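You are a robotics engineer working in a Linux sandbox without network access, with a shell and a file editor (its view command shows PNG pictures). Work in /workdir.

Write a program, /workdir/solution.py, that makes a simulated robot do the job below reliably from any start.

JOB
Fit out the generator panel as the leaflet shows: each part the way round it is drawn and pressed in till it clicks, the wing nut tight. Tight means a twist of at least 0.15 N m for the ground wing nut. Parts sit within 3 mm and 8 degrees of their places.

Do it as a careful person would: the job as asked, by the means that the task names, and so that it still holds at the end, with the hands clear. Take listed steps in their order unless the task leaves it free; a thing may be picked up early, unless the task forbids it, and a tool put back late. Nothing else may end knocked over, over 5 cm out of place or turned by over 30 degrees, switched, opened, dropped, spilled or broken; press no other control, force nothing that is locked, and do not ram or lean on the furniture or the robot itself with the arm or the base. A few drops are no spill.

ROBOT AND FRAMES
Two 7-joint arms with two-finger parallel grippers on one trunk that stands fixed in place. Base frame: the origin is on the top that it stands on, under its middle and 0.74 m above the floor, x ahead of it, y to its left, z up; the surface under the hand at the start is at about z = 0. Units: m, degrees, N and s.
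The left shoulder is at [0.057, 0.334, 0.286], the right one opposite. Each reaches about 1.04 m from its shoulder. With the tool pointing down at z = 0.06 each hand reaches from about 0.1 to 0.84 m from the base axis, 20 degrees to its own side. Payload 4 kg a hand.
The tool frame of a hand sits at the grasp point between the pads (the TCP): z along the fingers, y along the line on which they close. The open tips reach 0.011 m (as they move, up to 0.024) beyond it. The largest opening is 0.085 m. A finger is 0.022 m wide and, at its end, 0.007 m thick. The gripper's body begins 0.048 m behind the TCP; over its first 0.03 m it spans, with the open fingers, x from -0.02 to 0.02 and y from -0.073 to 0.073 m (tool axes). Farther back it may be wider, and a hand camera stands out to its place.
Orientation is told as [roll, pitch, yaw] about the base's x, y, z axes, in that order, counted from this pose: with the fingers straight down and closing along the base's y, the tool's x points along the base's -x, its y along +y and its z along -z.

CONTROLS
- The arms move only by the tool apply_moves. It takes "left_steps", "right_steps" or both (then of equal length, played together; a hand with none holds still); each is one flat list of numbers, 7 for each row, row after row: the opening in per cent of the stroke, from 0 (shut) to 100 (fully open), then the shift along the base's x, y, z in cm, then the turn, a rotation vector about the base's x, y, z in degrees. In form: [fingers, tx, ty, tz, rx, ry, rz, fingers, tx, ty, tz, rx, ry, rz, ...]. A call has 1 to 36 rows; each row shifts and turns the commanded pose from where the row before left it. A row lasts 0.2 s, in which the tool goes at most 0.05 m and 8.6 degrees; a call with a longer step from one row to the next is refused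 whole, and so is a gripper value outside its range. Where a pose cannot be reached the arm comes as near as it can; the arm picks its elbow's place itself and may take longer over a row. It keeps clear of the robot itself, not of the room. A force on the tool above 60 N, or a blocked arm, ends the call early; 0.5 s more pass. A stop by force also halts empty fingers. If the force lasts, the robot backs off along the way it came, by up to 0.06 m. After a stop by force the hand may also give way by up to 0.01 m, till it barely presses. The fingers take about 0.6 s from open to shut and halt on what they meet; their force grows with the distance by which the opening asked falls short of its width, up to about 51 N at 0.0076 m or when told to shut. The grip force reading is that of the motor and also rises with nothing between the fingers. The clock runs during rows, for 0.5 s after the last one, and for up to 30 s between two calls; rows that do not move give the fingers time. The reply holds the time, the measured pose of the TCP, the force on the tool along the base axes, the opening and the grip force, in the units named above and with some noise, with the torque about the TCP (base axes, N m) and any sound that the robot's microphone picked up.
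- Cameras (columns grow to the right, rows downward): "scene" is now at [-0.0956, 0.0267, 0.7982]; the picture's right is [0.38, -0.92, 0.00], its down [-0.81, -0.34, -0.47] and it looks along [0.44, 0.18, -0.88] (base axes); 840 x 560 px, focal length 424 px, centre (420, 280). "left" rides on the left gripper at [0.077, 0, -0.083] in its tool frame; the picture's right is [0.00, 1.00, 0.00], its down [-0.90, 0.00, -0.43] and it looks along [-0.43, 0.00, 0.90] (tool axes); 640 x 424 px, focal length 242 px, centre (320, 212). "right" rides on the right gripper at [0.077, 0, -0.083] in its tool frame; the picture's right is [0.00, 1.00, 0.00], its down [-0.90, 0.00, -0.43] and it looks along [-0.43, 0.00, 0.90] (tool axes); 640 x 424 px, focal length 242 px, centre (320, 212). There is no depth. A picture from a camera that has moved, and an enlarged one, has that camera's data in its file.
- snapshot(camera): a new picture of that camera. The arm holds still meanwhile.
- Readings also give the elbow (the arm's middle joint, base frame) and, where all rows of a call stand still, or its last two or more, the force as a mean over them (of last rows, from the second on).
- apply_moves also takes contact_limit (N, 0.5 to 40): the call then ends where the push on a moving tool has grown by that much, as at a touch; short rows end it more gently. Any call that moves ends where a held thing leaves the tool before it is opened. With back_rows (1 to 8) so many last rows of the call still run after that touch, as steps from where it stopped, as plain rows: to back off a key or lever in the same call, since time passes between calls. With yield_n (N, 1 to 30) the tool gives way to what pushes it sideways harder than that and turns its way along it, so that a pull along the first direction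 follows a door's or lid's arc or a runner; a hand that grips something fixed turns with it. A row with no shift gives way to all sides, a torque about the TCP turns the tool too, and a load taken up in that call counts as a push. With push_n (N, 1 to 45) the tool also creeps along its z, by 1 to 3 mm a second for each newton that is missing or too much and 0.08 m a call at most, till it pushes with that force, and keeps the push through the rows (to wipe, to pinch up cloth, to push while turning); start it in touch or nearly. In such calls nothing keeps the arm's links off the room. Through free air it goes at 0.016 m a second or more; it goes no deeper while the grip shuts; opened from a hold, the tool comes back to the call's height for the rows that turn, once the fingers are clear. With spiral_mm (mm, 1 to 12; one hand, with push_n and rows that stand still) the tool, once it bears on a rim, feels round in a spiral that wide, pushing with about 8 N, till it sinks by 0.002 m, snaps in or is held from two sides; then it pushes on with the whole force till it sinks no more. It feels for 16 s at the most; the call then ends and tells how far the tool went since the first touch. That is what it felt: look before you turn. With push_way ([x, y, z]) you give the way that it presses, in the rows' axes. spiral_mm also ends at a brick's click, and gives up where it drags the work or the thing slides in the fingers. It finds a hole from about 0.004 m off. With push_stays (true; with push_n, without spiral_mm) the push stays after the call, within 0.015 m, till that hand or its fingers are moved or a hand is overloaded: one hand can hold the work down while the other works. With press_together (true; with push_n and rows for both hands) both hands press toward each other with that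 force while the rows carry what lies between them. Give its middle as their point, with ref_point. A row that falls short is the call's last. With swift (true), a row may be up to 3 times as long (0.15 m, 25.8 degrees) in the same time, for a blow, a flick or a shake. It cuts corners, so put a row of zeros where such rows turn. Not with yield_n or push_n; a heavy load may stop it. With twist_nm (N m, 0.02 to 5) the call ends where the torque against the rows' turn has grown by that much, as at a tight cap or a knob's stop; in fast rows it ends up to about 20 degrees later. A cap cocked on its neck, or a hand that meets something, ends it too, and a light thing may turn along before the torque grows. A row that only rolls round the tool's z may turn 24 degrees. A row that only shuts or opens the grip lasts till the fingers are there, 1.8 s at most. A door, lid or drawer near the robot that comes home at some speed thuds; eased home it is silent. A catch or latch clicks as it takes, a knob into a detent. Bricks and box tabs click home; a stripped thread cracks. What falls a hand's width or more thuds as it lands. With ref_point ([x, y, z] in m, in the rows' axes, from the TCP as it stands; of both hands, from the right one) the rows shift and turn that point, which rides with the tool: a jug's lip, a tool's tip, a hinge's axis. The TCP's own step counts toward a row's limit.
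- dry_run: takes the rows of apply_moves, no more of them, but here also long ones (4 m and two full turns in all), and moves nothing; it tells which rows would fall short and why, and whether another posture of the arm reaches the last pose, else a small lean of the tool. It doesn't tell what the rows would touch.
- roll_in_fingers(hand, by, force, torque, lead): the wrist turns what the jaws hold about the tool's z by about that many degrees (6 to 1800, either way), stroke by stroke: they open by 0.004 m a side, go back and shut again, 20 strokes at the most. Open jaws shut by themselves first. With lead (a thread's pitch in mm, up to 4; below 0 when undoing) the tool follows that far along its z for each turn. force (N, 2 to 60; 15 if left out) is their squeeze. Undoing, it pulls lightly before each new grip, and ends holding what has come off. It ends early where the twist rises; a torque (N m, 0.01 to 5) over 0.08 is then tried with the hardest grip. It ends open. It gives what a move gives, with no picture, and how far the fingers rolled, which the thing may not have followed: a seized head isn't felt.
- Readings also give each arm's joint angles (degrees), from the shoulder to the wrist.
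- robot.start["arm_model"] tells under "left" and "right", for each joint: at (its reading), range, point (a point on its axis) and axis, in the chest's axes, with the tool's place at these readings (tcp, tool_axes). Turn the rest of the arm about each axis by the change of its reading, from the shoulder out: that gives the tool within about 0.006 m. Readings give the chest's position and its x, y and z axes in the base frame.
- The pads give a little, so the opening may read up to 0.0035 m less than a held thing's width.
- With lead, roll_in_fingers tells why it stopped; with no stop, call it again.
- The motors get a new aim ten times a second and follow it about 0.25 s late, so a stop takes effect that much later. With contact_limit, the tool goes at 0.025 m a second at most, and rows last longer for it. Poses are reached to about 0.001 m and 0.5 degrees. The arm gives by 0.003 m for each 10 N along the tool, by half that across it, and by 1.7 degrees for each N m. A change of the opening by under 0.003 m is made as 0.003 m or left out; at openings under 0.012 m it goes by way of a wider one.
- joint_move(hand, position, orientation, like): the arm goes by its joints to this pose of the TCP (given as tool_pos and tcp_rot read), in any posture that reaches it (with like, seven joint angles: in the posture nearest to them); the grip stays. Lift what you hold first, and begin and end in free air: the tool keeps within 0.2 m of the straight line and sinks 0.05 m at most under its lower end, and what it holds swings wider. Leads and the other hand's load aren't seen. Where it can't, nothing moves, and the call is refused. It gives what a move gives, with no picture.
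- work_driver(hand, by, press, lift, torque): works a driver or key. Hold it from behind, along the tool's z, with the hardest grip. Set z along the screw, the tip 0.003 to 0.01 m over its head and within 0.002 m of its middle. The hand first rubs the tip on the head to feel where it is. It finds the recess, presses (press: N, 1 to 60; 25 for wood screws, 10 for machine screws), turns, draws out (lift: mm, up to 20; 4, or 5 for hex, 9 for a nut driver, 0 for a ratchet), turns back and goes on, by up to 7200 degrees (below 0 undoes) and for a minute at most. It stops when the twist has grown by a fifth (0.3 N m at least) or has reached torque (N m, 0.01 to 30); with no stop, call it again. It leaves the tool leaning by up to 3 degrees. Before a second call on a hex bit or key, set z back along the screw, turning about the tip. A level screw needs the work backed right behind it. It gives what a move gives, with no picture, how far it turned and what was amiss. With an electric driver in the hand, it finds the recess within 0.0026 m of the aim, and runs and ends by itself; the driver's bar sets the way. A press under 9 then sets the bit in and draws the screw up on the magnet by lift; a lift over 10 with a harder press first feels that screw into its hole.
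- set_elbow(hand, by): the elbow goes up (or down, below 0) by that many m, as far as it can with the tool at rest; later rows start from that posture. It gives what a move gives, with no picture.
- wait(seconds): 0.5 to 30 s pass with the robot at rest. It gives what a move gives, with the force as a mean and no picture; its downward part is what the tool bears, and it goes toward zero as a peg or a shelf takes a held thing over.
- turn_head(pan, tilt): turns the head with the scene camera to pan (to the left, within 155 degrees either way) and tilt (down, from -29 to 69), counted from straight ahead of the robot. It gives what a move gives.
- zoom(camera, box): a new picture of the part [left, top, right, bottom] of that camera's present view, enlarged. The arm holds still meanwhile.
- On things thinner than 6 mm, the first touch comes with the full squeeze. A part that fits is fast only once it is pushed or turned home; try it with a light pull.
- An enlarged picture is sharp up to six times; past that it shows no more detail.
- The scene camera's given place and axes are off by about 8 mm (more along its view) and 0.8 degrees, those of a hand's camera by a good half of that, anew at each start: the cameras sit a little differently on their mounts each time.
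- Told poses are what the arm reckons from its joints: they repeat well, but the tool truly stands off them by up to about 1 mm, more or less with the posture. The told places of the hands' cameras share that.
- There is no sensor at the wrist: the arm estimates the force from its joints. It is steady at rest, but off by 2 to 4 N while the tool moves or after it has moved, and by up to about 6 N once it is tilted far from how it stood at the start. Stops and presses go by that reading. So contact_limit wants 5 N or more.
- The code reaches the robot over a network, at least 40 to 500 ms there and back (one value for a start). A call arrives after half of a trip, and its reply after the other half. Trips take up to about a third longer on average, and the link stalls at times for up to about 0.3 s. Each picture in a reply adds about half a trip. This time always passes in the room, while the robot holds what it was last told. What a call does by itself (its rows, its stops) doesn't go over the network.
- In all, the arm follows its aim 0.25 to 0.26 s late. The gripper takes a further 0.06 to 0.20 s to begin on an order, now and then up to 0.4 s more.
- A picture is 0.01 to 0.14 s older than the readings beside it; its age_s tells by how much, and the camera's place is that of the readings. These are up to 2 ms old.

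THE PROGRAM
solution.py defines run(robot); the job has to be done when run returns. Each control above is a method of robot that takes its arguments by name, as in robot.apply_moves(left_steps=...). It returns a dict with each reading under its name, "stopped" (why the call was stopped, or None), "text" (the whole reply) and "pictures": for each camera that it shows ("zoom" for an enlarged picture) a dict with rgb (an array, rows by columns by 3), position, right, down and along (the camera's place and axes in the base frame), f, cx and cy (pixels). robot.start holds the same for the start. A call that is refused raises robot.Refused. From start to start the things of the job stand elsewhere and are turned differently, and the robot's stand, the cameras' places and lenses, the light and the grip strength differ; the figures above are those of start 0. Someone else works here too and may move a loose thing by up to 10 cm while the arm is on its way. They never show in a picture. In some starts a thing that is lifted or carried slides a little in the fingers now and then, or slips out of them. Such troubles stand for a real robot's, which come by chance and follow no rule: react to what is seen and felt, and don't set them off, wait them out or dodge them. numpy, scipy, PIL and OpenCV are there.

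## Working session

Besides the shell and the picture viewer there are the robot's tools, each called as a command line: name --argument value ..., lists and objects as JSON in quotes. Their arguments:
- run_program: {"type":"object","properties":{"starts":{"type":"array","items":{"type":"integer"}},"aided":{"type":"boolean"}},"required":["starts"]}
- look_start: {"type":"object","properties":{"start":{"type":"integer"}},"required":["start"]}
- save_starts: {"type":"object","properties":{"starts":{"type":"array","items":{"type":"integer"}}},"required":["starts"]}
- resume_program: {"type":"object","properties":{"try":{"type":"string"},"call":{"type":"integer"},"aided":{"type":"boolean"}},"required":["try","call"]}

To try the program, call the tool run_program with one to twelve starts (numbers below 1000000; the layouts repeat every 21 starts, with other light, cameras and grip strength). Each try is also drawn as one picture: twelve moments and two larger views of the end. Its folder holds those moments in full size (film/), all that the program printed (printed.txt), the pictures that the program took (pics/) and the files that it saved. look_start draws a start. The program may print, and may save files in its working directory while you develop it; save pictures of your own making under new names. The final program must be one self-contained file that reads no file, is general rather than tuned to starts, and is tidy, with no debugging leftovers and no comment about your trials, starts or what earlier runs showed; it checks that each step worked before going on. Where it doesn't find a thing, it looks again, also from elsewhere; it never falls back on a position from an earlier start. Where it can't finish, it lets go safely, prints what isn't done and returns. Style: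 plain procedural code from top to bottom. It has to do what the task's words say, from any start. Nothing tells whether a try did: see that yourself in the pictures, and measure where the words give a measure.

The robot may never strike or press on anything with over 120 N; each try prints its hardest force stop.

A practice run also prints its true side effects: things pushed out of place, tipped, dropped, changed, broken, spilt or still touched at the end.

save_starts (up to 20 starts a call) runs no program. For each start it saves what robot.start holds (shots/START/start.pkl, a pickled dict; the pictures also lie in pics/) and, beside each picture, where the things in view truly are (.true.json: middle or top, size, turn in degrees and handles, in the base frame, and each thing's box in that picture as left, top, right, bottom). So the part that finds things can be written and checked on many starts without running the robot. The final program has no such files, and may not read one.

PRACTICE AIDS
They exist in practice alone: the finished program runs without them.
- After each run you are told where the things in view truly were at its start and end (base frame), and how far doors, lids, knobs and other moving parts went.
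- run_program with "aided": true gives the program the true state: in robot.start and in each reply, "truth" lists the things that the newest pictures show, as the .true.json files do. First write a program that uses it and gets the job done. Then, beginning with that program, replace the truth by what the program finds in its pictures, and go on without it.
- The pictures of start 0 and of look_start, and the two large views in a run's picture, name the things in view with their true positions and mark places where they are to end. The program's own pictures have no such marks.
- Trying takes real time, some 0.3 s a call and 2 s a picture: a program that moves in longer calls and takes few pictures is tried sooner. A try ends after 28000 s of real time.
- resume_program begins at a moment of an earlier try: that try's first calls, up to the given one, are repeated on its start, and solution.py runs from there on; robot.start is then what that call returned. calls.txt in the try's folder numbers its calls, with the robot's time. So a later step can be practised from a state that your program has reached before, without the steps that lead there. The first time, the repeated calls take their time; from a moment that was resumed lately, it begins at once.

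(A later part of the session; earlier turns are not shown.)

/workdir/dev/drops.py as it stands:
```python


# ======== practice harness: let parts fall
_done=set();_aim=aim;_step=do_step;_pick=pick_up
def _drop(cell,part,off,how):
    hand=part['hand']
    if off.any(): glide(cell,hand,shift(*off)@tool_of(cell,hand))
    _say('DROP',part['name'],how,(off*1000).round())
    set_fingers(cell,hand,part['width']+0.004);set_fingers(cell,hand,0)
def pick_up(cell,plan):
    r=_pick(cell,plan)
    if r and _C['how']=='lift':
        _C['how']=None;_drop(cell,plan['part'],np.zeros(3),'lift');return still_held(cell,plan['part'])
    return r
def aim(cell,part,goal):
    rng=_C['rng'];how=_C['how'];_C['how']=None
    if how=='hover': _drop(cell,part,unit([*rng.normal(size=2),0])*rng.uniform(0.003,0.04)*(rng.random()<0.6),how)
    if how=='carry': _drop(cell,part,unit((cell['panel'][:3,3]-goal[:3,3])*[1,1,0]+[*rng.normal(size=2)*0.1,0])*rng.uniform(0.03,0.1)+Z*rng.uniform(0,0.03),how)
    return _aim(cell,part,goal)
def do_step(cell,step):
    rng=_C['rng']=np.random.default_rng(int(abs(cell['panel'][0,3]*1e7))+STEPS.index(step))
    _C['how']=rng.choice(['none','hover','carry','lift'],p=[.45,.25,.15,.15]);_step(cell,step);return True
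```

```bash
cd /workdir/dev; cat src/a_geometry.py src/c_fit.py src/e_arms.py
```

```text
"""Fit out the generator panel as its leaflet shows.

The panel, the leaflet and the parts are found by laying models of their shapes over the pictures.
Each part is picked up, stood upright on the table first where need be, measured in the fingers,
set into its place and pressed until it clicks; the wing nut is run down and tightened.

Poses are 4 x 4 matrices in the base frame, in metres.  The models are written in millimetres.
"""
import itertools

import cv2
import numpy as np
from scipy import ndimage
from scipy.optimize import least_squares
from scipy.sparse.csgraph import shortest_path
from scipy.spatial import ConvexHull
from scipy.spatial.transform import Rotation

# ---------------------------------------------------------------- geometry

MM = 0.001
X, Y, Z = np.eye(3)
inverse = np.linalg.inv


def length(v):
    return np.linalg.norm(v, axis=-1)


def unit(v):
    v = np.asarray(v, float)
    return v / np.maximum(length(v), 1e-12)[..., None]


def frame(rotation=np.eye(3), position=(0, 0, 0)):
    pose = np.eye(4)
    pose[:3, :3], pose[:3, 3] = rotation, position
    return pose


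def shift(*position):
    return frame(position=position)


def turn(axis, degrees):
    return frame(Rotation.from_rotvec(unit(axis) * np.radians(degrees)).as_matrix())


def carry(pose, points):
    """The points of a thing, as they lie when it has this pose."""
    return np.asarray(points) @ pose[:3, :3].T + pose[:3, 3]


def nudged(pose, step):
    """The pose after a shift (step[:3]) and a turn (step[3:], radians) along its own axes."""
    return pose @ frame(Rotation.from_rotvec(step[3:]).as_matrix(), step[:3])


def rotation_between(first, second):
    """The rotation vector, in degrees about the base's axes, that takes one pose to the other."""
    return Rotation.from_matrix(second[:3, :3] @ first[:3, :3].T).as_rotvec(degrees=True)


def lean_of(axis):
    """Degrees between an axis and straight up."""
    return np.degrees(np.arccos(np.clip(axis[..., 2], -1, 1)))


# ---------------------------------------------------------------- shapes

def oblong(width, depth, x=0, y=0):
    return np.array([[1, 1], [-1, 1], [-1, -1], [1, -1]]) * [width / 2, depth / 2] + [x, y]


def circle(diameter, x=0, y=0, corners=32):
    angles = (np.arange(corners) + 0.5) * 2 * np.pi / corners
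    return np.c_[np.cos(angles), np.sin(angles)] * diameter / 2 + [x, y]


def layer(outline, z):
    return np.c_[outline, np.broadcast_to(z, len(outline))]


def solid(colour, *layers):
    """A convex piece: its corners, its face planes, and its edges with the normals beside them."""
    corners = np.vstack(layers) * MM
    hull = ConvexHull(corners)
    edges = []
    for face, plane, beside in zip(hull.simplices, hull.equations, hull.neighbors):
        for k, other in enumerate(hull.equations[beside]):
            if plane[:3] @ other[:3] < 0.99999 and tuple(plane) < tuple(other):
                edges.append([*corners[np.delete(face, k)], plane[:3], other[:3], plane[:3] + other[:3]])
    return dict(colour=colour, corners=corners, edges=edges, planes=np.unique(hull.equations.round(6), axis=0))


def block(colour, width, depth, low, high, bevel):
    return solid(colour, *[layer(oblong(width - 2 * bevel, depth - 2 * bevel), z) for z in (low, high)],
                 *[layer(outline, z) for z in (low + bevel, high - bevel)
                   for outline in (oblong(width, depth - 2 * bevel), oblong(width - 2 * bevel, depth))])


def drum(colour, diameter, low, high, bevel, x=0, y=0):
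    return solid(colour, *[layer(circle(diameter - 2 * bevel, x, y), z) for z in (low, high)],
                 *[layer(circle(diameter, x, y), z) for z in (low + bevel, high - bevel)])


def mark(colour, outline, z):
    """Something flat that is printed on a top face, or the mouth of a bore."""
    corners = layer(outline, z + 0.1) * MM
    return dict(colour=colour, corners=corners, planes=None,
                edges=[[a, b, Z, -Z, np.cross(b - a, Z)] for a, b in zip(corners, np.roll(corners, -1, axis=0))])


def wrapping(corners):
    """A convex piece with few faces that encloses these points."""
    ways = [way for way in itertools.product((-1, 0, 1), repeat=3) if way[2]]
    ways = unit(np.vstack([ways, carry(turn(Z, 11.25), layer(circle(2, corners=16), 0))]))
    return dict(corners=corners, planes=np.c_[ways, -(corners @ ways.T).max(0)])


def placed(piece, pose=np.eye(4), margin=0.0):
    """A convex piece as it stands in the room, grown by the margin."""
    corners = carry(pose, piece["corners"])
    middle = (corners.min(0) + corners.max(0)) / 2
    return dict(planes=piece["planes"] @ inverse(pose) - [0, 0, 0, margin], middle=middle,
                radius=1.2 * length(corners - middle).max() + 2 * margin)


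def model(pieces, spacing=1.2 * MM):
    """Gather pieces, and set points along all their edges for the pictures to be searched at."""
    rows = []
    for index, piece in enumerate(pieces):
        darker = (piece["colour"] == "dark") - (piece["colour"] == "pale")
        for a, b, first, second, outward in piece["edges"]:
            count = max(1, int(length(b - a) / spacing))
            rows += [[*(a + (b - a) * (k + 0.5) / count), *unit(b - a), *first, *second, *unit(outward),
                      length(b - a) / count, darker, index] for k in range(count)]
    rows = np.array(rows)
    corners = np.vstack([piece["corners"] for piece in pieces])
    return dict(pieces=pieces, points=rows[:, 0:3], along=rows[:, 3:6], first=rows[:, 6:9], second=rows[:, 9:12],
                outward=rows[:, 12:15], span=rows[:, 15], darker=rows[:, 16], owner=rows[:, 17].astype(int),
                corners=corners, middle=(corners.min(0) + corners.max(0)) / 2, half=np.ptp(corners, axis=0) / 2)


# ---------------------------------------------------------------- laying a model over a picture

def project(view, points):
    local = (np.asarray(points) - view["pose"][:3, 3]) @ view["pose"][:3, :3]
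    return local[..., :2] / np.maximum(local[..., 2:], 1e-3) * view["f"] + view["centre"]


def point_under(view, pixels, height):
    """Where the rays through pixels come down to this height."""
    slopes = (np.asarray(pixels) - view["centre"]) / view["f"]
    rays = slopes @ view["pose"][:3, :2].T + view["pose"][:3, 2]
    return view["pose"][:3, 3] + rays * (height - view["pose"][2, 3]) / np.minimum(rays[..., 2:], -1e-3)


def in_picture(view, points, border=0):
    pixels = project(view, points)
    return ((pixels > border) & (pixels < np.array(view["image"].shape[1::-1]) - border)).all(-1)


def pixel_size(view, point):
    return np.maximum((point - view["pose"][:3, 3]) @ view["pose"][:3, 2], 0.02) / view["f"]


def sample(image, pixels):
    """The image's values at an array (rows x columns x 2) of places."""
    return cv2.remap(image, (pixels - 0.5).astype(np.float32), None, cv2.INTER_LINEAR, borderMode=cv2.BORDER_REPLICATE)


def hidden_by(planes, eye, points):
    """Which points a convex piece hides from the eye."""
    outside = points @ planes[:, :3].T + planes[:, 3] + 0.05 * MM
    rate = unit(eye - points) @ planes[:, :3].T
    crossing = -outside / np.where(np.abs(rate) < 1e-9, 1e-9, rate)
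    enter = np.where(rate <= -1e-9, crossing, 0).max(1)
    leave = np.minimum(np.where(rate > -1e-9, crossing, np.inf).min(1), length(eye - points))
    return leave > np.maximum(enter, 0)


def screened(screens, eye, points):
    """Which points any of these placed pieces hides from the eye."""
    hidden = np.zeros(len(points), bool)
    ways = unit(points - eye)
    for screen in screens:
        near = length(np.cross(ways, screen["middle"] - eye)) < screen["radius"]
        hidden[near] |= hidden_by(screen["planes"], eye, points[near])
    return hidden


def outline_points(shape, pose, view, screens=()):
    """Indices of the model's edge points that show as an outline or a marking in this view."""
    eye = carry(inverse(pose), view["pose"][:3, 3])
    sight = eye - shape["points"]
    chosen = np.flatnonzero(((sight * shape["first"]).sum(1) > 0) != ((sight * shape["second"]).sum(1) > 0))
    for index, piece in enumerate(shape["pieces"]):
        if piece["planes"] is not None:
            chosen = chosen[(shape["owner"][chosen] == index) | ~hidden_by(piece["planes"], eye, shape["points"][chosen])]
    points = carry(pose, shape["points"][chosen])
    return chosen[in_picture(view, points, 4) & ~screened(screens, view["pose"][:3, 3], points)]


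def seen_spans(shape, pose, view, chosen):
    """The length of outline that each of these points stands for, as foreshortened in the view."""
    sight = unit(carry(inverse(pose), view["pose"][:3, 3]) - shape["points"][chosen])
    return shape["span"][chosen] * length(np.cross(sight, shape["along"][chosen]))


def edge_profiles(shape, pose, view, chosen, reach):
    """Search the picture across each outline point, from reach pixels inside to as far outside.

    Returns the points' pixels, the outward directions, how clear an edge (0 to 1) lies at each
    step, and where exactly it lies."""
    points = carry(pose, shape["points"][chosen])
    pixels = project(view, points)
    along, outward = (unit(project(view, points + 0.1 * MM * shape[way][chosen] @ pose[:3, :3].T) - pixels)
                      for way in ("along", "outward"))
    across = along[:, ::-1] * [1, -1]
    across *= np.where((across * outward).sum(1) < 0, -1, 1)[:, None]
    steps = np.arange(-reach - 2, reach + 3)
    line = pixels[:, None] + steps[:, None] * across[:, None]
    profile = sum(sample(view["image"], line + side * along[:, None]) for side in (-2, -1, 0, 1, 2)) / 5
    change = profile[:, 2:] - profile[:, :-2]
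    slope = length(change)
    before, peak, after = slope[:, :-2], slope[:, 1:-1], slope[:, 2:]
    contrast = peak / np.sqrt(profile[:, 2:-2].mean(2) + 20)
    clear = np.where((peak >= before) & (peak > after), contrast ** 2 / (contrast ** 2 + 1), 0)
    clear *= 0.8 + 0.2 * np.minimum(contrast / 6, 1)
    clear[shape["darker"][chosen, None] * change[:, 1:-1].sum(2) < 0] *= 0.2
    exactly = steps[2:-2] + np.clip(0.5 * (before - after) / np.minimum(before - 2 * peak + after, -1e-3), -0.5, 0.5)
    return pixels, across, clear, exactly


def find_edges(shape, pose, view, chosen, slack):
    """The picture's edge next to each outline point: its place, its normal and how clear and near it is."""
    pixels, across, clear, exactly = edge_profiles(shape, pose, view, chosen, int(3 * slack))
    worth = clear * np.exp(-0.5 * (exactly / slack) ** 2)
    best = np.arange(len(chosen)), worth.argmax(1)
    return pixels + exactly[best][:, None] * across, across, worth[best]


def outline_slopes(view, pivot, step, points, across):
    """How far each outline point moves outward in the picture for each of the six ways to nudge the pivot."""
    moved = [project(view, carry(nudged(pivot, step + one), points)) for one in [np.zeros(6), *1e-6 * np.eye(6)]]
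    return ((moved[1:] - moved[0]) * across).sum(2).T * 1e6


def likeliest_step(clear, slopes, weights, centre, freedom, slack):
    """Try many steps at once and breed from the best: the step that lays most outline on clear edges."""
    random = np.random.default_rng(0)
    reach = clear.shape[1] // 2
    steps = np.vstack([np.zeros(6), centre + random.normal(size=(1500, 6)) * freedom])
    for width in np.geomspace(max(reach / 8, slack), slack, 5):
        taps = np.arange(-int(2 * width), int(2 * width) + 1)
        near = ndimage.grey_dilation(clear, structure=-0.25 * (taps[None] / width) ** 2)
        near[:, [0, -1]] = 0
        columns = np.clip(steps @ slopes.T + reach + 0.5, 0, 2 * reach).astype(int)
        worth = near[np.arange(len(near)), columns] @ weights - 0.01 * (((steps - centre) / freedom) ** 2).sum(1)
        best = steps[np.argsort(-worth)[:40]]
        spread = inverse(slopes.T @ (slopes * weights[:, None]) / (0.6 * width) ** 2 + np.diag(4 / freedom ** 2))
        steps = np.vstack([best, np.repeat(best, 20, axis=0) + random.normal(size=(800, 6)) @ np.linalg.cholesky(spread).T])
    return best[0]


def fit(shape, pose, view, freedom, axes=np.eye(3), screens=()):
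    """Move a model until its outline lies on the picture's edges.

    freedom tells how far off the pose may be along (mm) and about (degrees) the given axes.
    Returns the pose and the share of the outline that was met."""
    pivot = frame(axes, carry(pose, shape["middle"]))
    relative = inverse(pivot) @ pose
    freedom = np.maximum(freedom, 1e-3) * np.repeat([MM, np.radians(1)], 3)
    slack = max(1.0, 0.25 * MM / pixel_size(view, pivot[:3, 3]))
    step, met = np.zeros(6), 0.0
    for stage in range(7):
        chosen = outline_points(shape, pose, view, screens)
        if len(chosen) < 8:
            return pose, 0.0
        if stage < 2:
            chosen = chosen[::1 + len(chosen) // 250]
        found, across, worth = find_edges(shape, pose, view, chosen, slack)
        points = carry(relative, shape["points"][chosen])
        slopes = outline_slopes(view, pivot, step, points, across)
        weights = seen_spans(shape, pose, view, chosen)
        weights /= weights.sum()
        met = worth @ weights
        if stage < 2:
            reach = int(np.clip(2.5 * np.percentile(length(slopes * freedom), 80), 3 * slack, 80))
            clear = edge_profiles(shape, pose, view, chosen, reach)[2]
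            step = step + likeliest_step(clear, slopes, weights, -step, freedom, slack)
        elif stage < 6:
            miss = ((project(view, carry(pose, shape["points"][chosen])) - found) * across).sum(1)
            weights *= 60 * worth / slack ** 2
            step = step + np.linalg.solve(slopes.T @ (slopes * weights[:, None]) + np.diag(1 / freedom ** 2),
                                          -slopes.T @ (weights * miss) - step / freedom ** 2)
        pose = nudged(pivot, step) @ relative
    return pose, met


# ---------------------------------------------------------------- the arms and the room that they need

HANDS = ("left", "right")
POINTING_DOWN = np.diag([-1.0, 1, -1])
UPPER_ARM, FOREARM, WRIST_TO_TOOL = 0.4208, 0.3144, 0.3095
JOINT_SIGNS = {"left": np.array([-1, 1, 1, 1, 1, 1, 1]), "right": np.array([1, 1, -1, 1, -1, 1, -1])}
SWIVELS = np.radians(np.arange(-84, 85, 12))
WIDEST = 85 * MM
CAMERA_MOUNT = frame(Rotation.from_matrix(np.c_[Y, [-0.9026, 0, -0.4305], [-0.4305, 0, 0.9026]]).as_matrix(),
                     [0.077, 0, -0.083])
MAST = [drum("any", 94, 0, 80, 1), solid("any", *[layer(oblong(200, 56, -22), z) for z in (75, 110)]),
        solid("any", layer(circle(36, corners=8), 100), layer(circle(90, -140, corners=8), 720)),
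        solid("any", *[layer(circle(240, -150, corners=8), z) for z in (700, 900)])]


def arm_of(start, hand):
    """One arm's joint axes in the base frame, as they stand at the start's readings."""
    told = start["arm_model"][hand]
    chest = np.array(start["chest position"])
    points = np.array(told["point"]) + chest
    limits = np.array(told["range"], float)
    limits[4] = -120, 120  # so that the wrist is never turned right over
    return dict(at=np.array(told["at"]), limits=limits, points=points, axes=unit(told["axis"]),
                shoulder=np.array([*points[0, :2], points[1, 2]]), signs=JOINT_SIGNS[hand],
                tool=frame(Rotation.from_matrix(np.transpose(told["tool_axes"])).as_matrix(), told["tcp"] + chest))


def forward(arm, joints):
    """The tool's poses for rows of joint angles, with the places and axes of the joints."""
    pose = np.tile(np.eye(4), (len(joints), 1, 1))
    places, axes = [], []
    for point, axis, angles in zip(arm["points"], arm["axes"], np.radians(joints - arm["at"]).T):
        places.append(pose[:, :3, :3] @ point + pose[:, :3, 3])
        axes.append(pose[:, :3, :3] @ axis)
        link = np.tile(np.eye(4), (len(joints), 1, 1))
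        link[:, :3, :3] = Rotation.from_rotvec(angles[:, None] * axis).as_matrix()
        link[:, :3, 3] = point - link[:, :3, :3] @ point
        pose = pose @ link
    return pose @ arm["tool"], np.stack(places, 1), np.stack(axes, 1)


def ball_joint(rotations):
    return np.stack([np.arctan2(rotations[..., 1, 2], rotations[..., 0, 2]), np.arccos(np.clip(rotations[..., 2, 2], -1, 1)),
                     np.arctan2(rotations[..., 2, 1], -rotations[..., 2, 0])], -1)


def postures(arm, tools):
    """For each tool pose, joint angles for every swivel of the elbow and either bend of the wrist.

    The arm is taken to have a ball joint at its shoulder and its wrist.  Returns the angles, the
    elbows' places and how many degrees each posture has to spare (below zero where it can't be had)."""
    wrists = tools[:, None, :3, 3] - WRIST_TO_TOOL * tools[:, None, :3, 2]
    span = length(wrists - arm["shoulder"])[..., None]
    line = (wrists - arm["shoulder"]) / span
    along = np.minimum((UPPER_ARM ** 2 - FOREARM ** 2 + span ** 2) / (2 * span), UPPER_ARM - 1e-4)
    up = unit(Z - line * line[..., 2:])
    aside = np.cos(SWIVELS)[:, None] * up + np.sin(SWIVELS)[:, None] * np.cross(line, up)
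    elbows = arm["shoulder"] + along * line + np.sqrt(UPPER_ARM ** 2 - along ** 2) * aside
    upper, lower = unit(elbows - arm["shoulder"]), unit(wrists - elbows)
    hinge = unit(np.cross(upper, lower))
    upper_axes, lower_axes = (np.stack([np.cross(hinge, link), hinge, link], -1) for link in (upper, lower))
    bend = np.arccos(np.clip((upper * lower).sum(-1, keepdims=True), -1, 1))
    wrist = ball_joint(lower_axes.swapaxes(-1, -2) @ tools[:, None, :3, :3] * [-1, -1, 1])
    joints = np.concatenate([np.concatenate([ball_joint(upper_axes), bend, way], -1)
                             for way in (wrist, wrist * [1, -1, 1] + [np.pi, 0, np.pi])], 1)
    joints = (np.degrees(joints) * arm["signs"] + 180) % 360 - 180
    spare = np.minimum(joints - arm["limits"][:, 0], arm["limits"][:, 1] - joints) - [8, 0, 8, 0, 8, 0, 8]
    spare = np.minimum(spare.min(-1), np.minimum(joints[..., 3] - 16, np.abs(joints[..., 5]) - 6))
    return joints, np.tile(elbows, (1, 2, 1)), np.where(span[..., 0] < UPPER_ARM + FOREARM, spare, -1)


def exact_joints(arm, tool, joints):
    """The joint angles nearest to the given ones that put the real arm's tool at this pose."""
    for _ in range(4):
        (reached,), (places,), (axes,) = forward(arm, joints[None])
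        slopes = np.hstack([np.cross(axes, reached[:3, 3] - places), axes]).T
        miss = np.r_[tool[:3, 3] - reached[:3, 3], np.radians(rotation_between(reached, tool))]
        joints = joints + np.degrees(slopes.T @ np.linalg.solve(slopes @ slopes.T + 1e-5 * np.eye(6), miss))
    return joints


def tip_reach(gap):
    """How far the fingertips stand beyond the tool's origin at this opening."""
    return np.interp(gap, [0, 0.0206, 0.0427, 0.064, 0.085], [0.024, 0.0243, 0.0222, 0.0183, 0.0111])


def hand_balls(gap):
    """Balls (x, y, z, radius) in the tool's frame that make up the hand; the pads are marked by their corners."""
    inner, tip = gap / 2 / MM, tip_reach(gap) / MM
    knuckle = np.array([57 + inner / 6, -63 - inner / 2])
    ankle = np.array([inner + 24, tip - 52])
    balls = [[0, y, -68, 23] for y in (-20, 20)] + [[0, 0, z, 44] for z in (-105, -135, -170, -205, -240, -275)]
    balls += [[83, 0, -98, 22], [62, 0, -154, 22], [-42, 0, -100, 24], [0, 0, -310, 58]]
    for side in (1, -1):
        balls += [[x * 11, side * (inner + out), tip - back, 0] for x in (-1, 0, 1) for out, back in ((0, 0), (7, 0), (7, 14))]
        balls += [[x * 8, side * (inner + 14), tip - back, 0] for x in (-1, 1) for back in (7, 18, 30)]
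        balls += [[x * 7, side * y, z, 12] for x in (-1, 1)
                  for y, z in ((inner + 11, tip - 43), ankle, (ankle + knuckle) / 2, knuckle)]
        balls += [[62, side * 28, -154, 22]]
    return np.array(balls) * MM


def link_balls(shoulder, elbows, wrists):
    """Balls along the upper arm and the forearm."""
    shares = np.linspace(0.25, 1, 6)[:, None]
    elbows, wrists = elbows[..., None, :], wrists[..., None, :]
    middles = np.concatenate([shoulder + shares * (elbows - shoulder), elbows + (shares - 0.1) * (wrists - elbows)], -2)
    return np.concatenate([middles, np.full_like(middles[..., :1], 0.06)], -1)


def carry_balls(tools, balls):
    middles = balls[:, :3] @ tools[:, :3, :3].swapaxes(1, 2) + tools[:, None, :3, 3]
    return np.concatenate([middles, np.broadcast_to(balls[:, 3:], (*middles.shape[:2], 1))], -1)
```

```bash
cd /workdir/dev; cat src/f_plan.py src/z_run.py
```

```text
def limb(first, last, radius):
    """A placed piece round the line between two points."""
    pose = frame(Rotation.align_vectors([last - first], [Z])[0].as_matrix(), first)
    return placed(wrapping(np.outer([0, length(last - first)], Z)), pose, radius)


def column(arm, margin):
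    return limb(arm["shoulder"] * [1, 1, 0], arm["shoulder"], 48 * MM + margin)


def arm_pieces(arm, joints, margin):
    """Placed pieces round an arm's links and the body of its hand."""
    (tool,), (places,), _ = forward(arm, np.array([joints]))
    return [limb(arm["shoulder"], places[3], 56 * MM + margin), limb(places[3], places[5], 52 * MM + margin),
            limb(places[5], carry(tool, [0, 0, -0.11]), 48 * MM + margin)]


def hand_piece(tool, margin):
    return placed(wrapping(np.array([[x * side, y, z] for side in (-0.65, 1) for x, z in ((20, 25), (105, -100), (85, -175))
                                     for y in (-75, 75)]) * MM), tool, margin)


def furniture(cell, margin):
    """What stands on the table besides the parts and the arms."""
    return [placed(LEAFLET, cell["leaflet"], 4 * margin), *[placed(piece, cell["panel"], margin) for piece in FIXTURE],
            *[placed(piece, margin=3 * margin) for piece in MAST]]


def part_pieces(cell, margin, without=None):
    return [placed(KINDS[part["name"]]["hull"], part["pose"], margin) for part in cell["parts"]
            if part is not without and part["state"] != "held"]


def standing_things(cell, without=None):
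    return [*furniture(cell, 1 * MM), *part_pieces(cell, 0, without), *[column(arm, 0) for arm in cell["arms"].values()]]


def barriers_for(cell, hand, without=None, headroom=0.0):
    """All that an arm has to keep off while the other one is parked; its own column comes first.

    The table's back corners count as taken, as other things are kept there, and so does the room
    behind the head's mast, round which no arm is to reach."""
    other, table, wall = other_hand(hand), levelled(cell["panel"], 0), cell["wall"] / MM
    room = [(oblong(4000, 4000), -200, headroom / MM), (oblong(4000, 1000, 0, wall + 500), 0, 2000),
            *[(oblong(600, 240, x, wall - 120), 0, 215) for x in (-810, 810)]]
    parked = cell["parked"].get(other, joints_of(cell, other))
    return [column(cell["arms"][hand], 10 * MM), column(cell["arms"][other], 10 * MM),
            *[placed(solid("any", layer(outline, low), layer(outline, high)), table) for outline, low, high in room],
            *arm_pieces(cell["arms"][other], parked, 15 * MM),
            hand_piece(forward(cell["arms"][other], np.array([parked]))[0][0], 15 * MM),
            placed(solid("any", *[layer(oblong(700, 20, -450), z) for z in (0, 1000)])),
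            *furniture(cell, cell["doubt"]), *part_pieces(cell, 1 * MM, without)]


def gaps_to(barriers, balls):
    """The least gap between each barrier and each row of balls; 4 cm stands for anything more."""
    flat = balls.reshape(-1, 4)
    gaps = np.full((len(barriers), len(flat)), 0.04, np.float32)
    middles, radii = np.float32(flat[:, :3]), np.float32(flat[:, 3])
    squares = (middles ** 2).sum(1)
    for gap, barrier in zip(gaps, barriers):
        middle, planes = np.float32(barrier["middle"]), np.float32(barrier["planes"])
        near = squares - 2 * middles @ middle + middle @ middle < (barrier["radius"] + radii + 0.04) ** 2
        gap[near] = np.minimum((planes[:, :3] @ middles[near].T + planes[:, 3:]).max(0) - radii[near], 0.04)
    return gaps.reshape(len(barriers), *balls.shape[:-1]).min(-1)


def way_costs(cell, hand, way, balls, barriers):
    """How awkward it is to take the tool along each of several ways, and the best joints to begin each with.

    way is a list of stations, each an array with one tool pose for each way.  The cost is infinite
    where the arm can't follow or where something would be touched, and higher near a way that failed."""
    arm = cell["arms"][hand]
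    costs, starts = np.full(len(way[0]), np.inf), np.zeros((len(way[0]), 7))
    joints, elbows, spare = (np.array(values) for values in zip(*[postures(arm, tools) for tools in way]))
    spare = np.where(np.abs(np.diff(joints, axis=0)).max((0, 3), initial=0) < 55, spare.min(0), -1)
    left = np.flatnonzero(spare.max(1) > 0)
    if len(left):
        gaps = np.min([gaps_to(barriers, carry_balls(tools[left], balls)) for tools in way], axis=0)
        costs[left] = np.where(gaps.min(0) > 0, 1.5 * np.exp(-np.maximum(gaps, 0) / (6 * MM)).sum(0), np.inf)
    which, posture = np.nonzero((spare > 0) & np.isfinite(costs)[:, None])
    if len(which):
        wrists = [tools[which, :3, 3] - WRIST_TO_TOOL * tools[which, :3, 2] for tools in way]
        links = [link_balls(arm["shoulder"], elbows[end, which, posture], wrists[end]) for end in (0, -1)]
        gaps = gaps_to(barriers[1:], np.hstack(links)).min(0)
        each = np.full(spare.shape, np.inf)
        each[which, posture] = np.where(gaps > 0, 3 * np.exp(-spare[which, posture] / 10) + 4 * (1 - gaps / 0.04) ** 2, np.inf)
        each += np.tile(SWIVELS ** 2, 2) + (joints[0, ..., 6] / 150) ** 2 + np.abs(joints[0, ..., 4]) / 120
        for failed in cell["failed"][hand]:
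            costs += 8 * np.exp(-(((way[0] - failed) / [0.6, 0.6, 0.6, 0.06]) ** 2).sum((1, 2)))
        costs, starts = costs + each.min(1), joints[0, np.arange(len(each)), each.argmin(1)]
    else:
        costs[:] = np.inf
    return costs, starts


def drawn_back(tools, distance, slanted=False):
    """Tool poses at a distance from these: straight above them, or else back along the fingers."""
    return tools @ shift(0, 0, -distance) if slanted else shift(0, 0, distance) @ tools


def arm_gaps(arm, joints, balls, barriers):
    """The least gap between each barrier and the hand or the links, for rows of joint angles."""
    tools, places, _ = forward(arm, joints)
    return np.minimum(gaps_to(barriers, carry_balls(tools, balls)),
                      gaps_to([barriers[1], *barriers[1:]], link_balls(arm["shoulder"], places[:, 3], places[:, 5])))


def swing_is_clear(arm, first, last, balls, barriers):
    """Whether the arm can go by its joints between two postures, with more room the farther it is from both."""
    joints = np.linspace(first, last, int(np.abs(last - first).max() / 2.5) + 3)
    track = forward(arm, joints)[0][:, :3, 3]
    if length(track - np.linspace(track[0], track[-1], len(track))).max() > 0.16 \
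            or track[:, 2].min() < track[[0, -1], 2].min() - 0.035:
        return False
    gaps = arm_gaps(arm, joints, balls, barriers)
    needed = np.minimum(*[gaps[:, [end]] - 4 * MM + 0.1 * length(track - track[end]) for end in (0, -1)])
    return (gaps > np.minimum(needed, 0.02)).all()


def folded(arm, bearings):
    """Postures with the hand drawn up high, close to the shoulder."""
    return np.array([[bearing, 0, 0, 80, 0, 100, 0] for bearing in bearings], float) * arm["signs"]


def road_map(arm, start, goal, known, balls, barriers, seed):
    """Free postures round the way between two others, which come first, and the effort of each likely leg."""
    random = np.random.default_rng(seed)
    shares = np.clip(random.uniform(-0.2, 1.2, (300, 1)), 0, 1)
    stops = start + shares * (goal - start) + random.uniform(0, 1, (300, 1)) * random.normal(
        [0, -20, 0, 0, 0, 0, 0], [30, 15, 15, 20, 15, 20, 25], (300, 7))
    raised = [exact_joints(arm, shift(0, 0, rise) @ forward(arm, end[None])[0][0], end)
              for end in (start, goal) for rise in (0.06, 0.13, 0.22)]
    stops = np.vstack([raised, folded(arm, range(-160, 161, 40)), stops])
    stops = np.clip(stops, arm["limits"][:, 0] + [6, 6, 6, 15, 6, 6, 6], arm["limits"][:, 1] - 6)
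    free = (arm_gaps(arm, stops, balls, barriers).min(0) > 0.025) & (np.abs(stops[:, 5]) > 8)
    stops = np.vstack([start, goal, *known, stops[free][:70]])
    halfway = ((stops[:, None] + stops) / 2).reshape(-1, 7)
    places = forward(arm, stops)[0][:, :3, 3]
    likely = length(forward(arm, halfway)[0][:, :3, 3] - ((places[:, None] + places) / 2).reshape(-1, 3)) < 0.16
    likely[likely] = arm_gaps(arm, halfway[likely], balls, barriers).min(0) > -5 * MM
    effort = length((stops[:, None] - stops) * [1, 1, 1, 1, 0.6, 0.6, 0.4]) + 30
    return stops, np.where(likely.reshape(effort.shape), effort, np.inf)


def find_route(cell, hand, goal, balls, barriers, attempt):
    """Postures by which the arm gets to the goal's joints, or None.  Each attempt goes another way."""
    arm, start = cell["arms"][hand], joints_of(cell, hand)
    if attempt == 0 and swing_is_clear(arm, start, goal, balls, barriers):
        return goal[None]
    stops, effort = road_map(arm, start, goal, cell["trail"][hand][-8:] if attempt % 2 else [], balls, barriers, attempt)
    effort[0, 1] = np.inf
    checked = set()
    for _ in range(600):
        before = shortest_path(effort, method="D", indices=0, return_predecessors=True)[1]
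        route = [1]
        while route[0] > 0:
            route.insert(0, before[route[0]])
        if route[0] < 0:
            break
        for leg in zip(route, route[1:]):
            if leg not in checked and not swing_is_clear(arm, *stops[list(leg)], balls, barriers):
                effort[leg] = effort[leg[::-1]] = np.inf
                break
            checked.add(leg)
        else:
            return stops[route[1:]]
    return None


# ---------------------------------------------------------------- moving

def ask(cell, control, **arguments):
    """Call one of the robot's controls and keep its readings and what it heard."""
    reply = getattr(cell["robot"], control)(**arguments)
    cell["readings"].update(reply)
    cell["heard"] += str(reply.get("heard") or "")
    return reply


def other_hand(hand):
    return HANDS[hand == HANDS[0]]


def joints_of(cell, hand):
    return np.array(cell["readings"][f"{hand}_joint angles"])


def gap_of(cell, hand):
    return cell["readings"][f"{hand}_finger_gap"]


def tool_of(cell, hand):
    rotation = Rotation.from_euler("xyz", cell["readings"][f"{hand}_tcp_rot"], degrees=True)
    return frame(rotation.as_matrix() @ POINTING_DOWN, cell["readings"][f"{hand}_tool_pos"])


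def play(cell, hand, rows, **options):
    """Run rows of shifts (m) and turns (degrees) with the hand's opening as last set."""
    opening = np.clip(100 * cell["openings"][hand] / WIDEST, 0, 100)
    steps = [float(value) for row in rows for value in (opening, *np.multiply(row, [100, 100, 100, 1, 1, 1]))]
    return ask(cell, "apply_moves", **{f"{hand}_steps": steps}, **options)


def still(count):
    return np.zeros((count, 6))


def set_fingers(cell, hand, gap):
    cell["openings"][hand] = gap
    play(cell, hand, still(1))


def glide(cell, hand, target, pace=20 * MM, **options):
    """Take the tool straight to a pose, at so much a row.  Tells whether nothing stopped it."""
    tool = tool_of(cell, hand)
    way = np.r_[target[:3, 3] - tool[:3, 3], rotation_between(tool, target)]
    count = int(np.clip(np.ceil(max(length(way[:3]) / pace, length(way[3:]) / 5)), 1, 36))
    return not play(cell, hand, [way / count] * count, **options)["stopped"]


def rise_to(cell, hand, target):
    """Take the tool up to a pose, also if something slips from the fingers on the way."""
    return glide(cell, hand, target) or glide(cell, hand, target)


def lift(cell, hand, height):
    return rise_to(cell, hand, shift(0, 0, height) @ tool_of(cell, hand))


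def loaded_hand(cell, hand):
    """The balls of the hand as it is now, with what it holds."""
    balls = hand_balls(gap_of(cell, hand))
    for part in cell["parts"]:
        if part["state"] == "held" and part["hand"] == hand:
            shape = KINDS[part["name"]]
            corners = shape["middle"] + shape["half"] * np.array(list(itertools.product((-1, 0, 1), repeat=3)))
            balls = np.vstack([balls, np.c_[carry(part["in_hand"], corners), np.zeros(27)]])
    return balls


def swing_leg(cell, hand, joints, halvings):
    """Take the arm by its joints straight to a posture, by halves if the robot refuses the whole way.

    Tells whether nothing stopped it."""
    tool = forward(cell["arms"][hand], joints[None])[0][0]
    angles = Rotation.from_matrix(tool[:3, :3] @ POINTING_DOWN).as_euler("xyz", degrees=True)
    try:
        return not ask(cell, "joint_move", hand=hand, position=tool[:3, 3].tolist(), orientation=angles.tolist(),
                       like=joints.tolist())["stopped"]
    except cell["robot"].Refused:
        if halvings == 0:
            raise
    return all(swing_leg(cell, hand, stop, halvings - 1) for stop in ((joints_of(cell, hand) + joints) / 2, joints))


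def swing(cell, hand, goal):
    """Take the arm by its joints, well above the table, to the goal.  Tells whether it got there."""
    barriers = barriers_for(cell, hand, headroom=45 * MM)
    for attempt in range(4):
        route = find_route(cell, hand, goal, loaded_hand(cell, hand), barriers, attempt)
        if route is None:
            continue
        try:
            for joints in route:
                cell["trail"][hand].append(joints_of(cell, hand))
                if not swing_leg(cell, hand, joints, 2):
                    return False
            return True
        except cell["robot"].Refused:
            continue
    return False


def park(cell, hand):
    """Fold an arm up, away from the work, unless it is so already."""
    arm = cell["arms"][hand]
    if hand in cell["parked"]:
        places = forward(arm, np.array([cell["parked"][hand], joints_of(cell, hand)]))[1]
        if length(places[0] - places[1]).max() < 0.05 or swing(cell, hand, cell["parked"][hand]):
            return True
    joints = folded(arm, range(-160, 161, 10))
    tools = forward(arm, joints)[0]
    apart = np.minimum(length(tools[:, :2, 3] - cell["panel"][:2, 3]), 0.62) + np.minimum(
        length(tools[:, :2, 3] - cell["arms"][other_hand(hand)]["shoulder"][:2]), 0.8)
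    room = arm_gaps(arm, joints, hand_balls(WIDEST), barriers_for(cell, hand)).min(0)
    stretch = np.cumsum(room < 0.025)
    handy = stretch == stretch[np.where(room < 0.025, np.inf, length(tools[:, :3, 3] - cell["panel"][:3, 3])).argmin()]
    worth = apart - np.abs(joints[:, 0] - joints_of(cell, hand)[0]) / 1500 + 30 * room + handy
    for choice in joints[np.argsort(-worth)[:12:3]]:
        if swing(cell, hand, choice):
            cell["parked"][hand] = choice
            return True
    return False


def travel(cell, hand, tool, joints):
    """Park the other arm, then take this one's tool to a pose in about the given posture."""
    if park(cell, other_hand(hand)) and swing(cell, hand, exact_joints(cell["arms"][hand], tool, joints)):
        return True
    cell["failed"][hand].append(tool)
    return False


# ---------------------------------------------------------------- the job

def new_cell(robot):
    """What the program knows of the robot and the room; all that follows adds to it."""
    start = robot.start
    return {"robot": robot, "readings": dict(start), "heard": "", "arms": {hand: arm_of(start, hand) for hand in HANDS},
            "openings": dict.fromkeys(HANDS, WIDEST), "parked": {}, "parts": [], "last seen": {}, "sightings": [],
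            "failed": {hand: [] for hand in HANDS}, "trail": {hand: [] for hand in HANDS}, "doubt": 10 * MM,
            "errors": {camera: np.zeros(6) for camera in start["pictures"]},
            "wide": {camera: view_of(picture, np.zeros(6)) for camera, picture in start["pictures"].items()}}


def run(robot):
    cell = new_cell(robot)
    if not get_bearings(cell):
        print("Not done: the panel could not be found and measured, so nothing is fitted.")
        return
    search(cell, list(KINDS))

    for number, step in enumerate(STEPS):
        if not do_step(cell, step):
            print("Not done:", ", ".join(name for name, _ in STEPS[number:]))
            break
    else:
        print("All parts are fitted.")
    for hand in HANDS:
        park(cell, hand)
```

```bash
cd /workdir/dev; cat t_first.py; cat build.py; cat debug.py; ls ../shots/107 ../shots/107/pics
```

```text
# first look on saved starts: panel, leaflet, wall against the truth
from common import *
import time
load(globals(),'d')
P0=pickle.load(open('/workdir/tmp/panels.pkl','rb'))
starts=sorted(int(s) for s in os.listdir('/workdir/shots'))
k,n=int(sys.argv[1]),int(sys.argv[2])
for s in starts[k::n]:
    st=pickle.load(open(f'/workdir/shots/{s}/start.pkl','rb'))
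    v=view_of(st['pictures']['scene'],np.zeros(6))
    P,met=find_panel(v);F,m2=find_leaflet(v,P);W=find_wall(v,P,F)
    T=P0[s%21];D=inverse(T)@P
    tr=[t for f in glob.glob(f'/workdir/shots/{s%21}/pics/*.true.json') for t in json.load(open(f))['things'] if 'leaflet' in t['name']][0]
    L=shift(*tr['centre'][:2],0)@turn(Z,tr['yaw'])@shift(0,-0.0965,0);E=inverse(L)@F
    yaw=lambda T:round(np.degrees(np.arctan2(T[1,0],T[0,0])))
    print(s,s%21,'panel %.2f'%met,(D[:2,3]*1000).round(),yaw(D),'leaf %.2f'%m2,(E[:2,3]*1000).round(),yaw(E),'wall',W and round(W,3),'inpanel',((inverse(T)@L)[:2,3]*1000).round(),yaw(inverse(T)@L),flush=True)
import sys,glob
s=''.join(open(f).read() for f in sorted(glob.glob('/workdir/dev/src/*.py')))
if 'final' not in sys.argv: s+=open('/workdir/dev/debug.py').read()
if 'drops' in sys.argv: s+=open('/workdir/dev/drops.py').read()
open('/workdir/solution.py','w').write(s);compile(s,'solution.py','exec');print(s.count('\n'),'lines')


# ======== dev-only wrapper
import pickle as _pk, time as _tm, traceback as _tb
np.set_printoptions(precision=3,suppress=True,linewidth=200)
_C={'n':0,'t0':_tm.time()}
def _say(*a): print('[%6.1f]'%_C['cell']['readings']['clock'],*a,file=open('log.txt','a'),flush=True)
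def _wrap(name,after=None,before=None):
    f=globals()[name]
    def g(*a,**k):
        if a and isinstance(a[0],dict) and 'robot' in a[0]: _C['cell']=a[0]
        if before: before(*a,**k)
        t=_tm.process_time();r=f(*a,**k);_C[name]=_C.get(name,0)+_tm.process_time()-t
        try: after and after(r,*a,**k)
        except Exception as e: print('debug error',name,repr(e))
        return r
    globals()[name]=g
def _state(cell): return {k:({a:b for a,b in v.items() if a not in('pictures','arm_model')} if k=='readings' else {c:dict(w,image=np.zeros(w['image'].shape[:2]+(0,))) for c,w in v.items()} if k=='wide' else v) for k,v in cell.items() if k!='robot'}
def _look(v,cell,camera,points=None):
    _C['n']+=1
    p=cell['readings']['pictures'];p=p.get('zoom') if points is not None else p[camera]
    _pk.dump(dict(view={k:x for k,x in v.items() if k!='image'},jpg=cv2.imencode('.png',np.asarray(p['rgb']))[1],camera=camera,points=points,cell=_state(cell)),open('w%03d.pkl'%_C['n'],'wb'))
def _yaw(T): return round(float(np.degrees(np.arctan2(T[1,0],T[0,0]))),1)
def _desc(name,T):
    m=carry(T,KINDS[name]['middle']);s='%s at %s yaw %s lean %.0f'%(name,(m*1000).round(1),_yaw(T),lean_of(T[:3,2]))
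    tr=[t for t in _C['cell']['readings'].get('truth',[]) or [] if isinstance(t,dict) and 'centre' in t]
    if tr:
        t=min(tr,key=lambda t:length(np.array(t['centre'])-m));s+=' | true %s d %s yaw %s tilt %s'%(t['name'],((m-t['centre'])*1000).round(1),t['yaw'],t['tilt'])
    return s
def _ask(r,cell,control,**k):
    _C['calls']=_C.get('calls',0)+1
    if r.get('stopped') or r.get('heard'): _say('   !',control,str(r.get('stopped'))[:130],r.get('heard'))
_wrap('look',_look);_wrap('ask',_ask)
_wrap('find_work',lambda r,cell:_say('find_work',r,cell['panel'][:3,3],_yaw(cell['panel']),cell.get('wall')))
_wrap('sight_plate',lambda r,cell,camera,view=None:_say('sight w%03d'%_C['n'],camera,r,(cell['panel'][:2,3]*1000).round(1),_yaw(cell['panel']),(cell['errors'][camera]*1000).round(1)))
_wrap('recognise',lambda r,view,place,*a,**k:_say('recognise w%03d'%_C['n'],(place*1000).round(),'%s met %.2f'%(_desc(r['name'],r['pose']),r['met']) if r else None))
_wrap('swing',lambda r,cell,hand,goal:_say('   swing',hand,r,goal.round(),'dq',np.abs(joints_of(cell,hand)-goal).max().round()))
_wrap('find_route',lambda r,*a:(r is None or len(r)>1) and _say('   route',None if r is None else len(r)))
_wrap('search',lambda r,cell,names,near=None:_say('search',r,missing_names(cell)))
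_wrap('way_costs');_wrap('fit')
def _rel(T,U):
    D=inverse(U)@T;return '%s %s'%((D[:3,3]*1000).round(1),Rotation.from_matrix(D[:3,:3]).as_rotvec(degrees=True).round(1))
def _f(cell,hand): return 'F %s gap %.1f'%(np.round(cell['readings'][hand+'_contact_force'],1),gap_of(cell,hand)*1000)
_wrap('do_step',lambda r,cell,step:_say('STEP DONE' if r else 'STEP FAILED',step[0]),lambda cell,step:_say('=== STEP',step,'call',_C.get('calls')))
_wrap('plan_step',lambda r,cell,step,*a:_say('plan',None if r is None else '%s cost %.1f direct %s pitch %.0f'%(r['hand'],r['cost'],'shunt w %.0f %s'%(r['width']*1000,r['move']) if 'move' in r else r['stage']['last'],lean_of(-r['grasp'][:3,2]))))
_wrap('pick_up',lambda r,cell,plan:_say('pick_up',r,_f(cell,plan['hand']),'width %.1f'%(plan['width']*1000)))
_wrap('measure_in_hand',lambda r,cell,part,view:_say('in hand w%03d'%_C['n'],r,_rel(part['in_hand'],inverse(part['grasp'])),_desc(part['name'],part['pose'])))
_wrap('aim',lambda r,cell,part,goal:_say('aim',_rel(r,goal)))
_wrap('press',lambda r,cell,hand,force,rows,**k:_say('   press',force,k,'z %.1f'%(r[2,3]*1000),(r[:2,3]*1000).round(1),_f(cell,hand),cell['heard']))
_wrap('set_in',lambda r,cell,part,step,seat:_say('set_in',r,_rel(held_pose(cell,part),seat)))
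_wrap('press_with_fingertips',lambda r,cell,part,b:_say('fingertips',b,cell['heard']))
_wrap('shunt',lambda r,cell,plan:_say('shunted',_desc(plan['part']['name'],plan['part']['pose'])))
_wrap('sits_right',lambda r,cell,part:_say('sits_right w%03d'%_C['n'],r,_desc(part['name'],part['pose'])))
_wrap('comes_tight',lambda r,cell,hand,u:_say('   comes_tight',r,'unloaded %.2f last %.2f'%(u,twist_of(cell,hand)),_f(cell,hand)))
_wrap('tighten',lambda r,cell,part,seat:_say('tighten',r))
_wrap('set_down',lambda r,cell,part,goals:_say('set_down',part['state'],_desc(part['name'],part['pose'])))
_wrap('put_aside',lambda r,*a:_say('put_aside'))
_wrap('forget',lambda r,cell,part:None)
_wrap('bring',lambda r,*a:r is None and _say('bring FAILED'))
_wrap('recognise_fallen',lambda r,view,place,*a:r and _say('fallen? w%03d'%_C['n'],(place*1000).round(),len(r),*['%s met %.2f'%(_desc(p['name'],p['pose']),p['met']) for p in sorted(r,key=lambda p:-p['worth'])[:1]]))
_wrap('hunt',lambda r,cell,camera,name,places:places and _say('hunt w%03d'%_C['n'],len(places),*['FOUND %s met %.2f'%(_desc(name,p['pose']),p['met']) for p in loose_parts(cell,name) if p['fallen']]))
_wrap('review',lambda r,cell,hand,e:(r is None or r['fallen']) and _say('review',r and '%s met %.2f'%(_desc(r['name'],r['pose']),r['met'])))
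_wrap('take',lambda r,plan,threaded:threaded and _say('THREADED'))
#MORE
_run=run
def run(robot):
    for n in ('joint_move','apply_moves'):
        def h(f=getattr(robot,n),n=n,**k):
            try: return f(**k)
            except robot.Refused as e: _say('   REFUSED',n,e);raise
        try: setattr(robot,n,h)
        except Exception as e: print('nowrap',e)
    try: _run(robot)
    except Exception: _tb.print_exc(file=__import__('sys').stdout)
    _say('END real %.0f'%(_tm.time()-_C['t0']),{k:round(v) for k,v in _C.items() if isinstance(v,float) and k!='t0'})
../shots/107:
pics
start.pkl

../shots/107/pics:
000_left.json
000_left.png
000_left.true.json
000_right.json
000_right.png
000_right.true.json
000_scene.json
000_scene.png
000_scene.true.json
```

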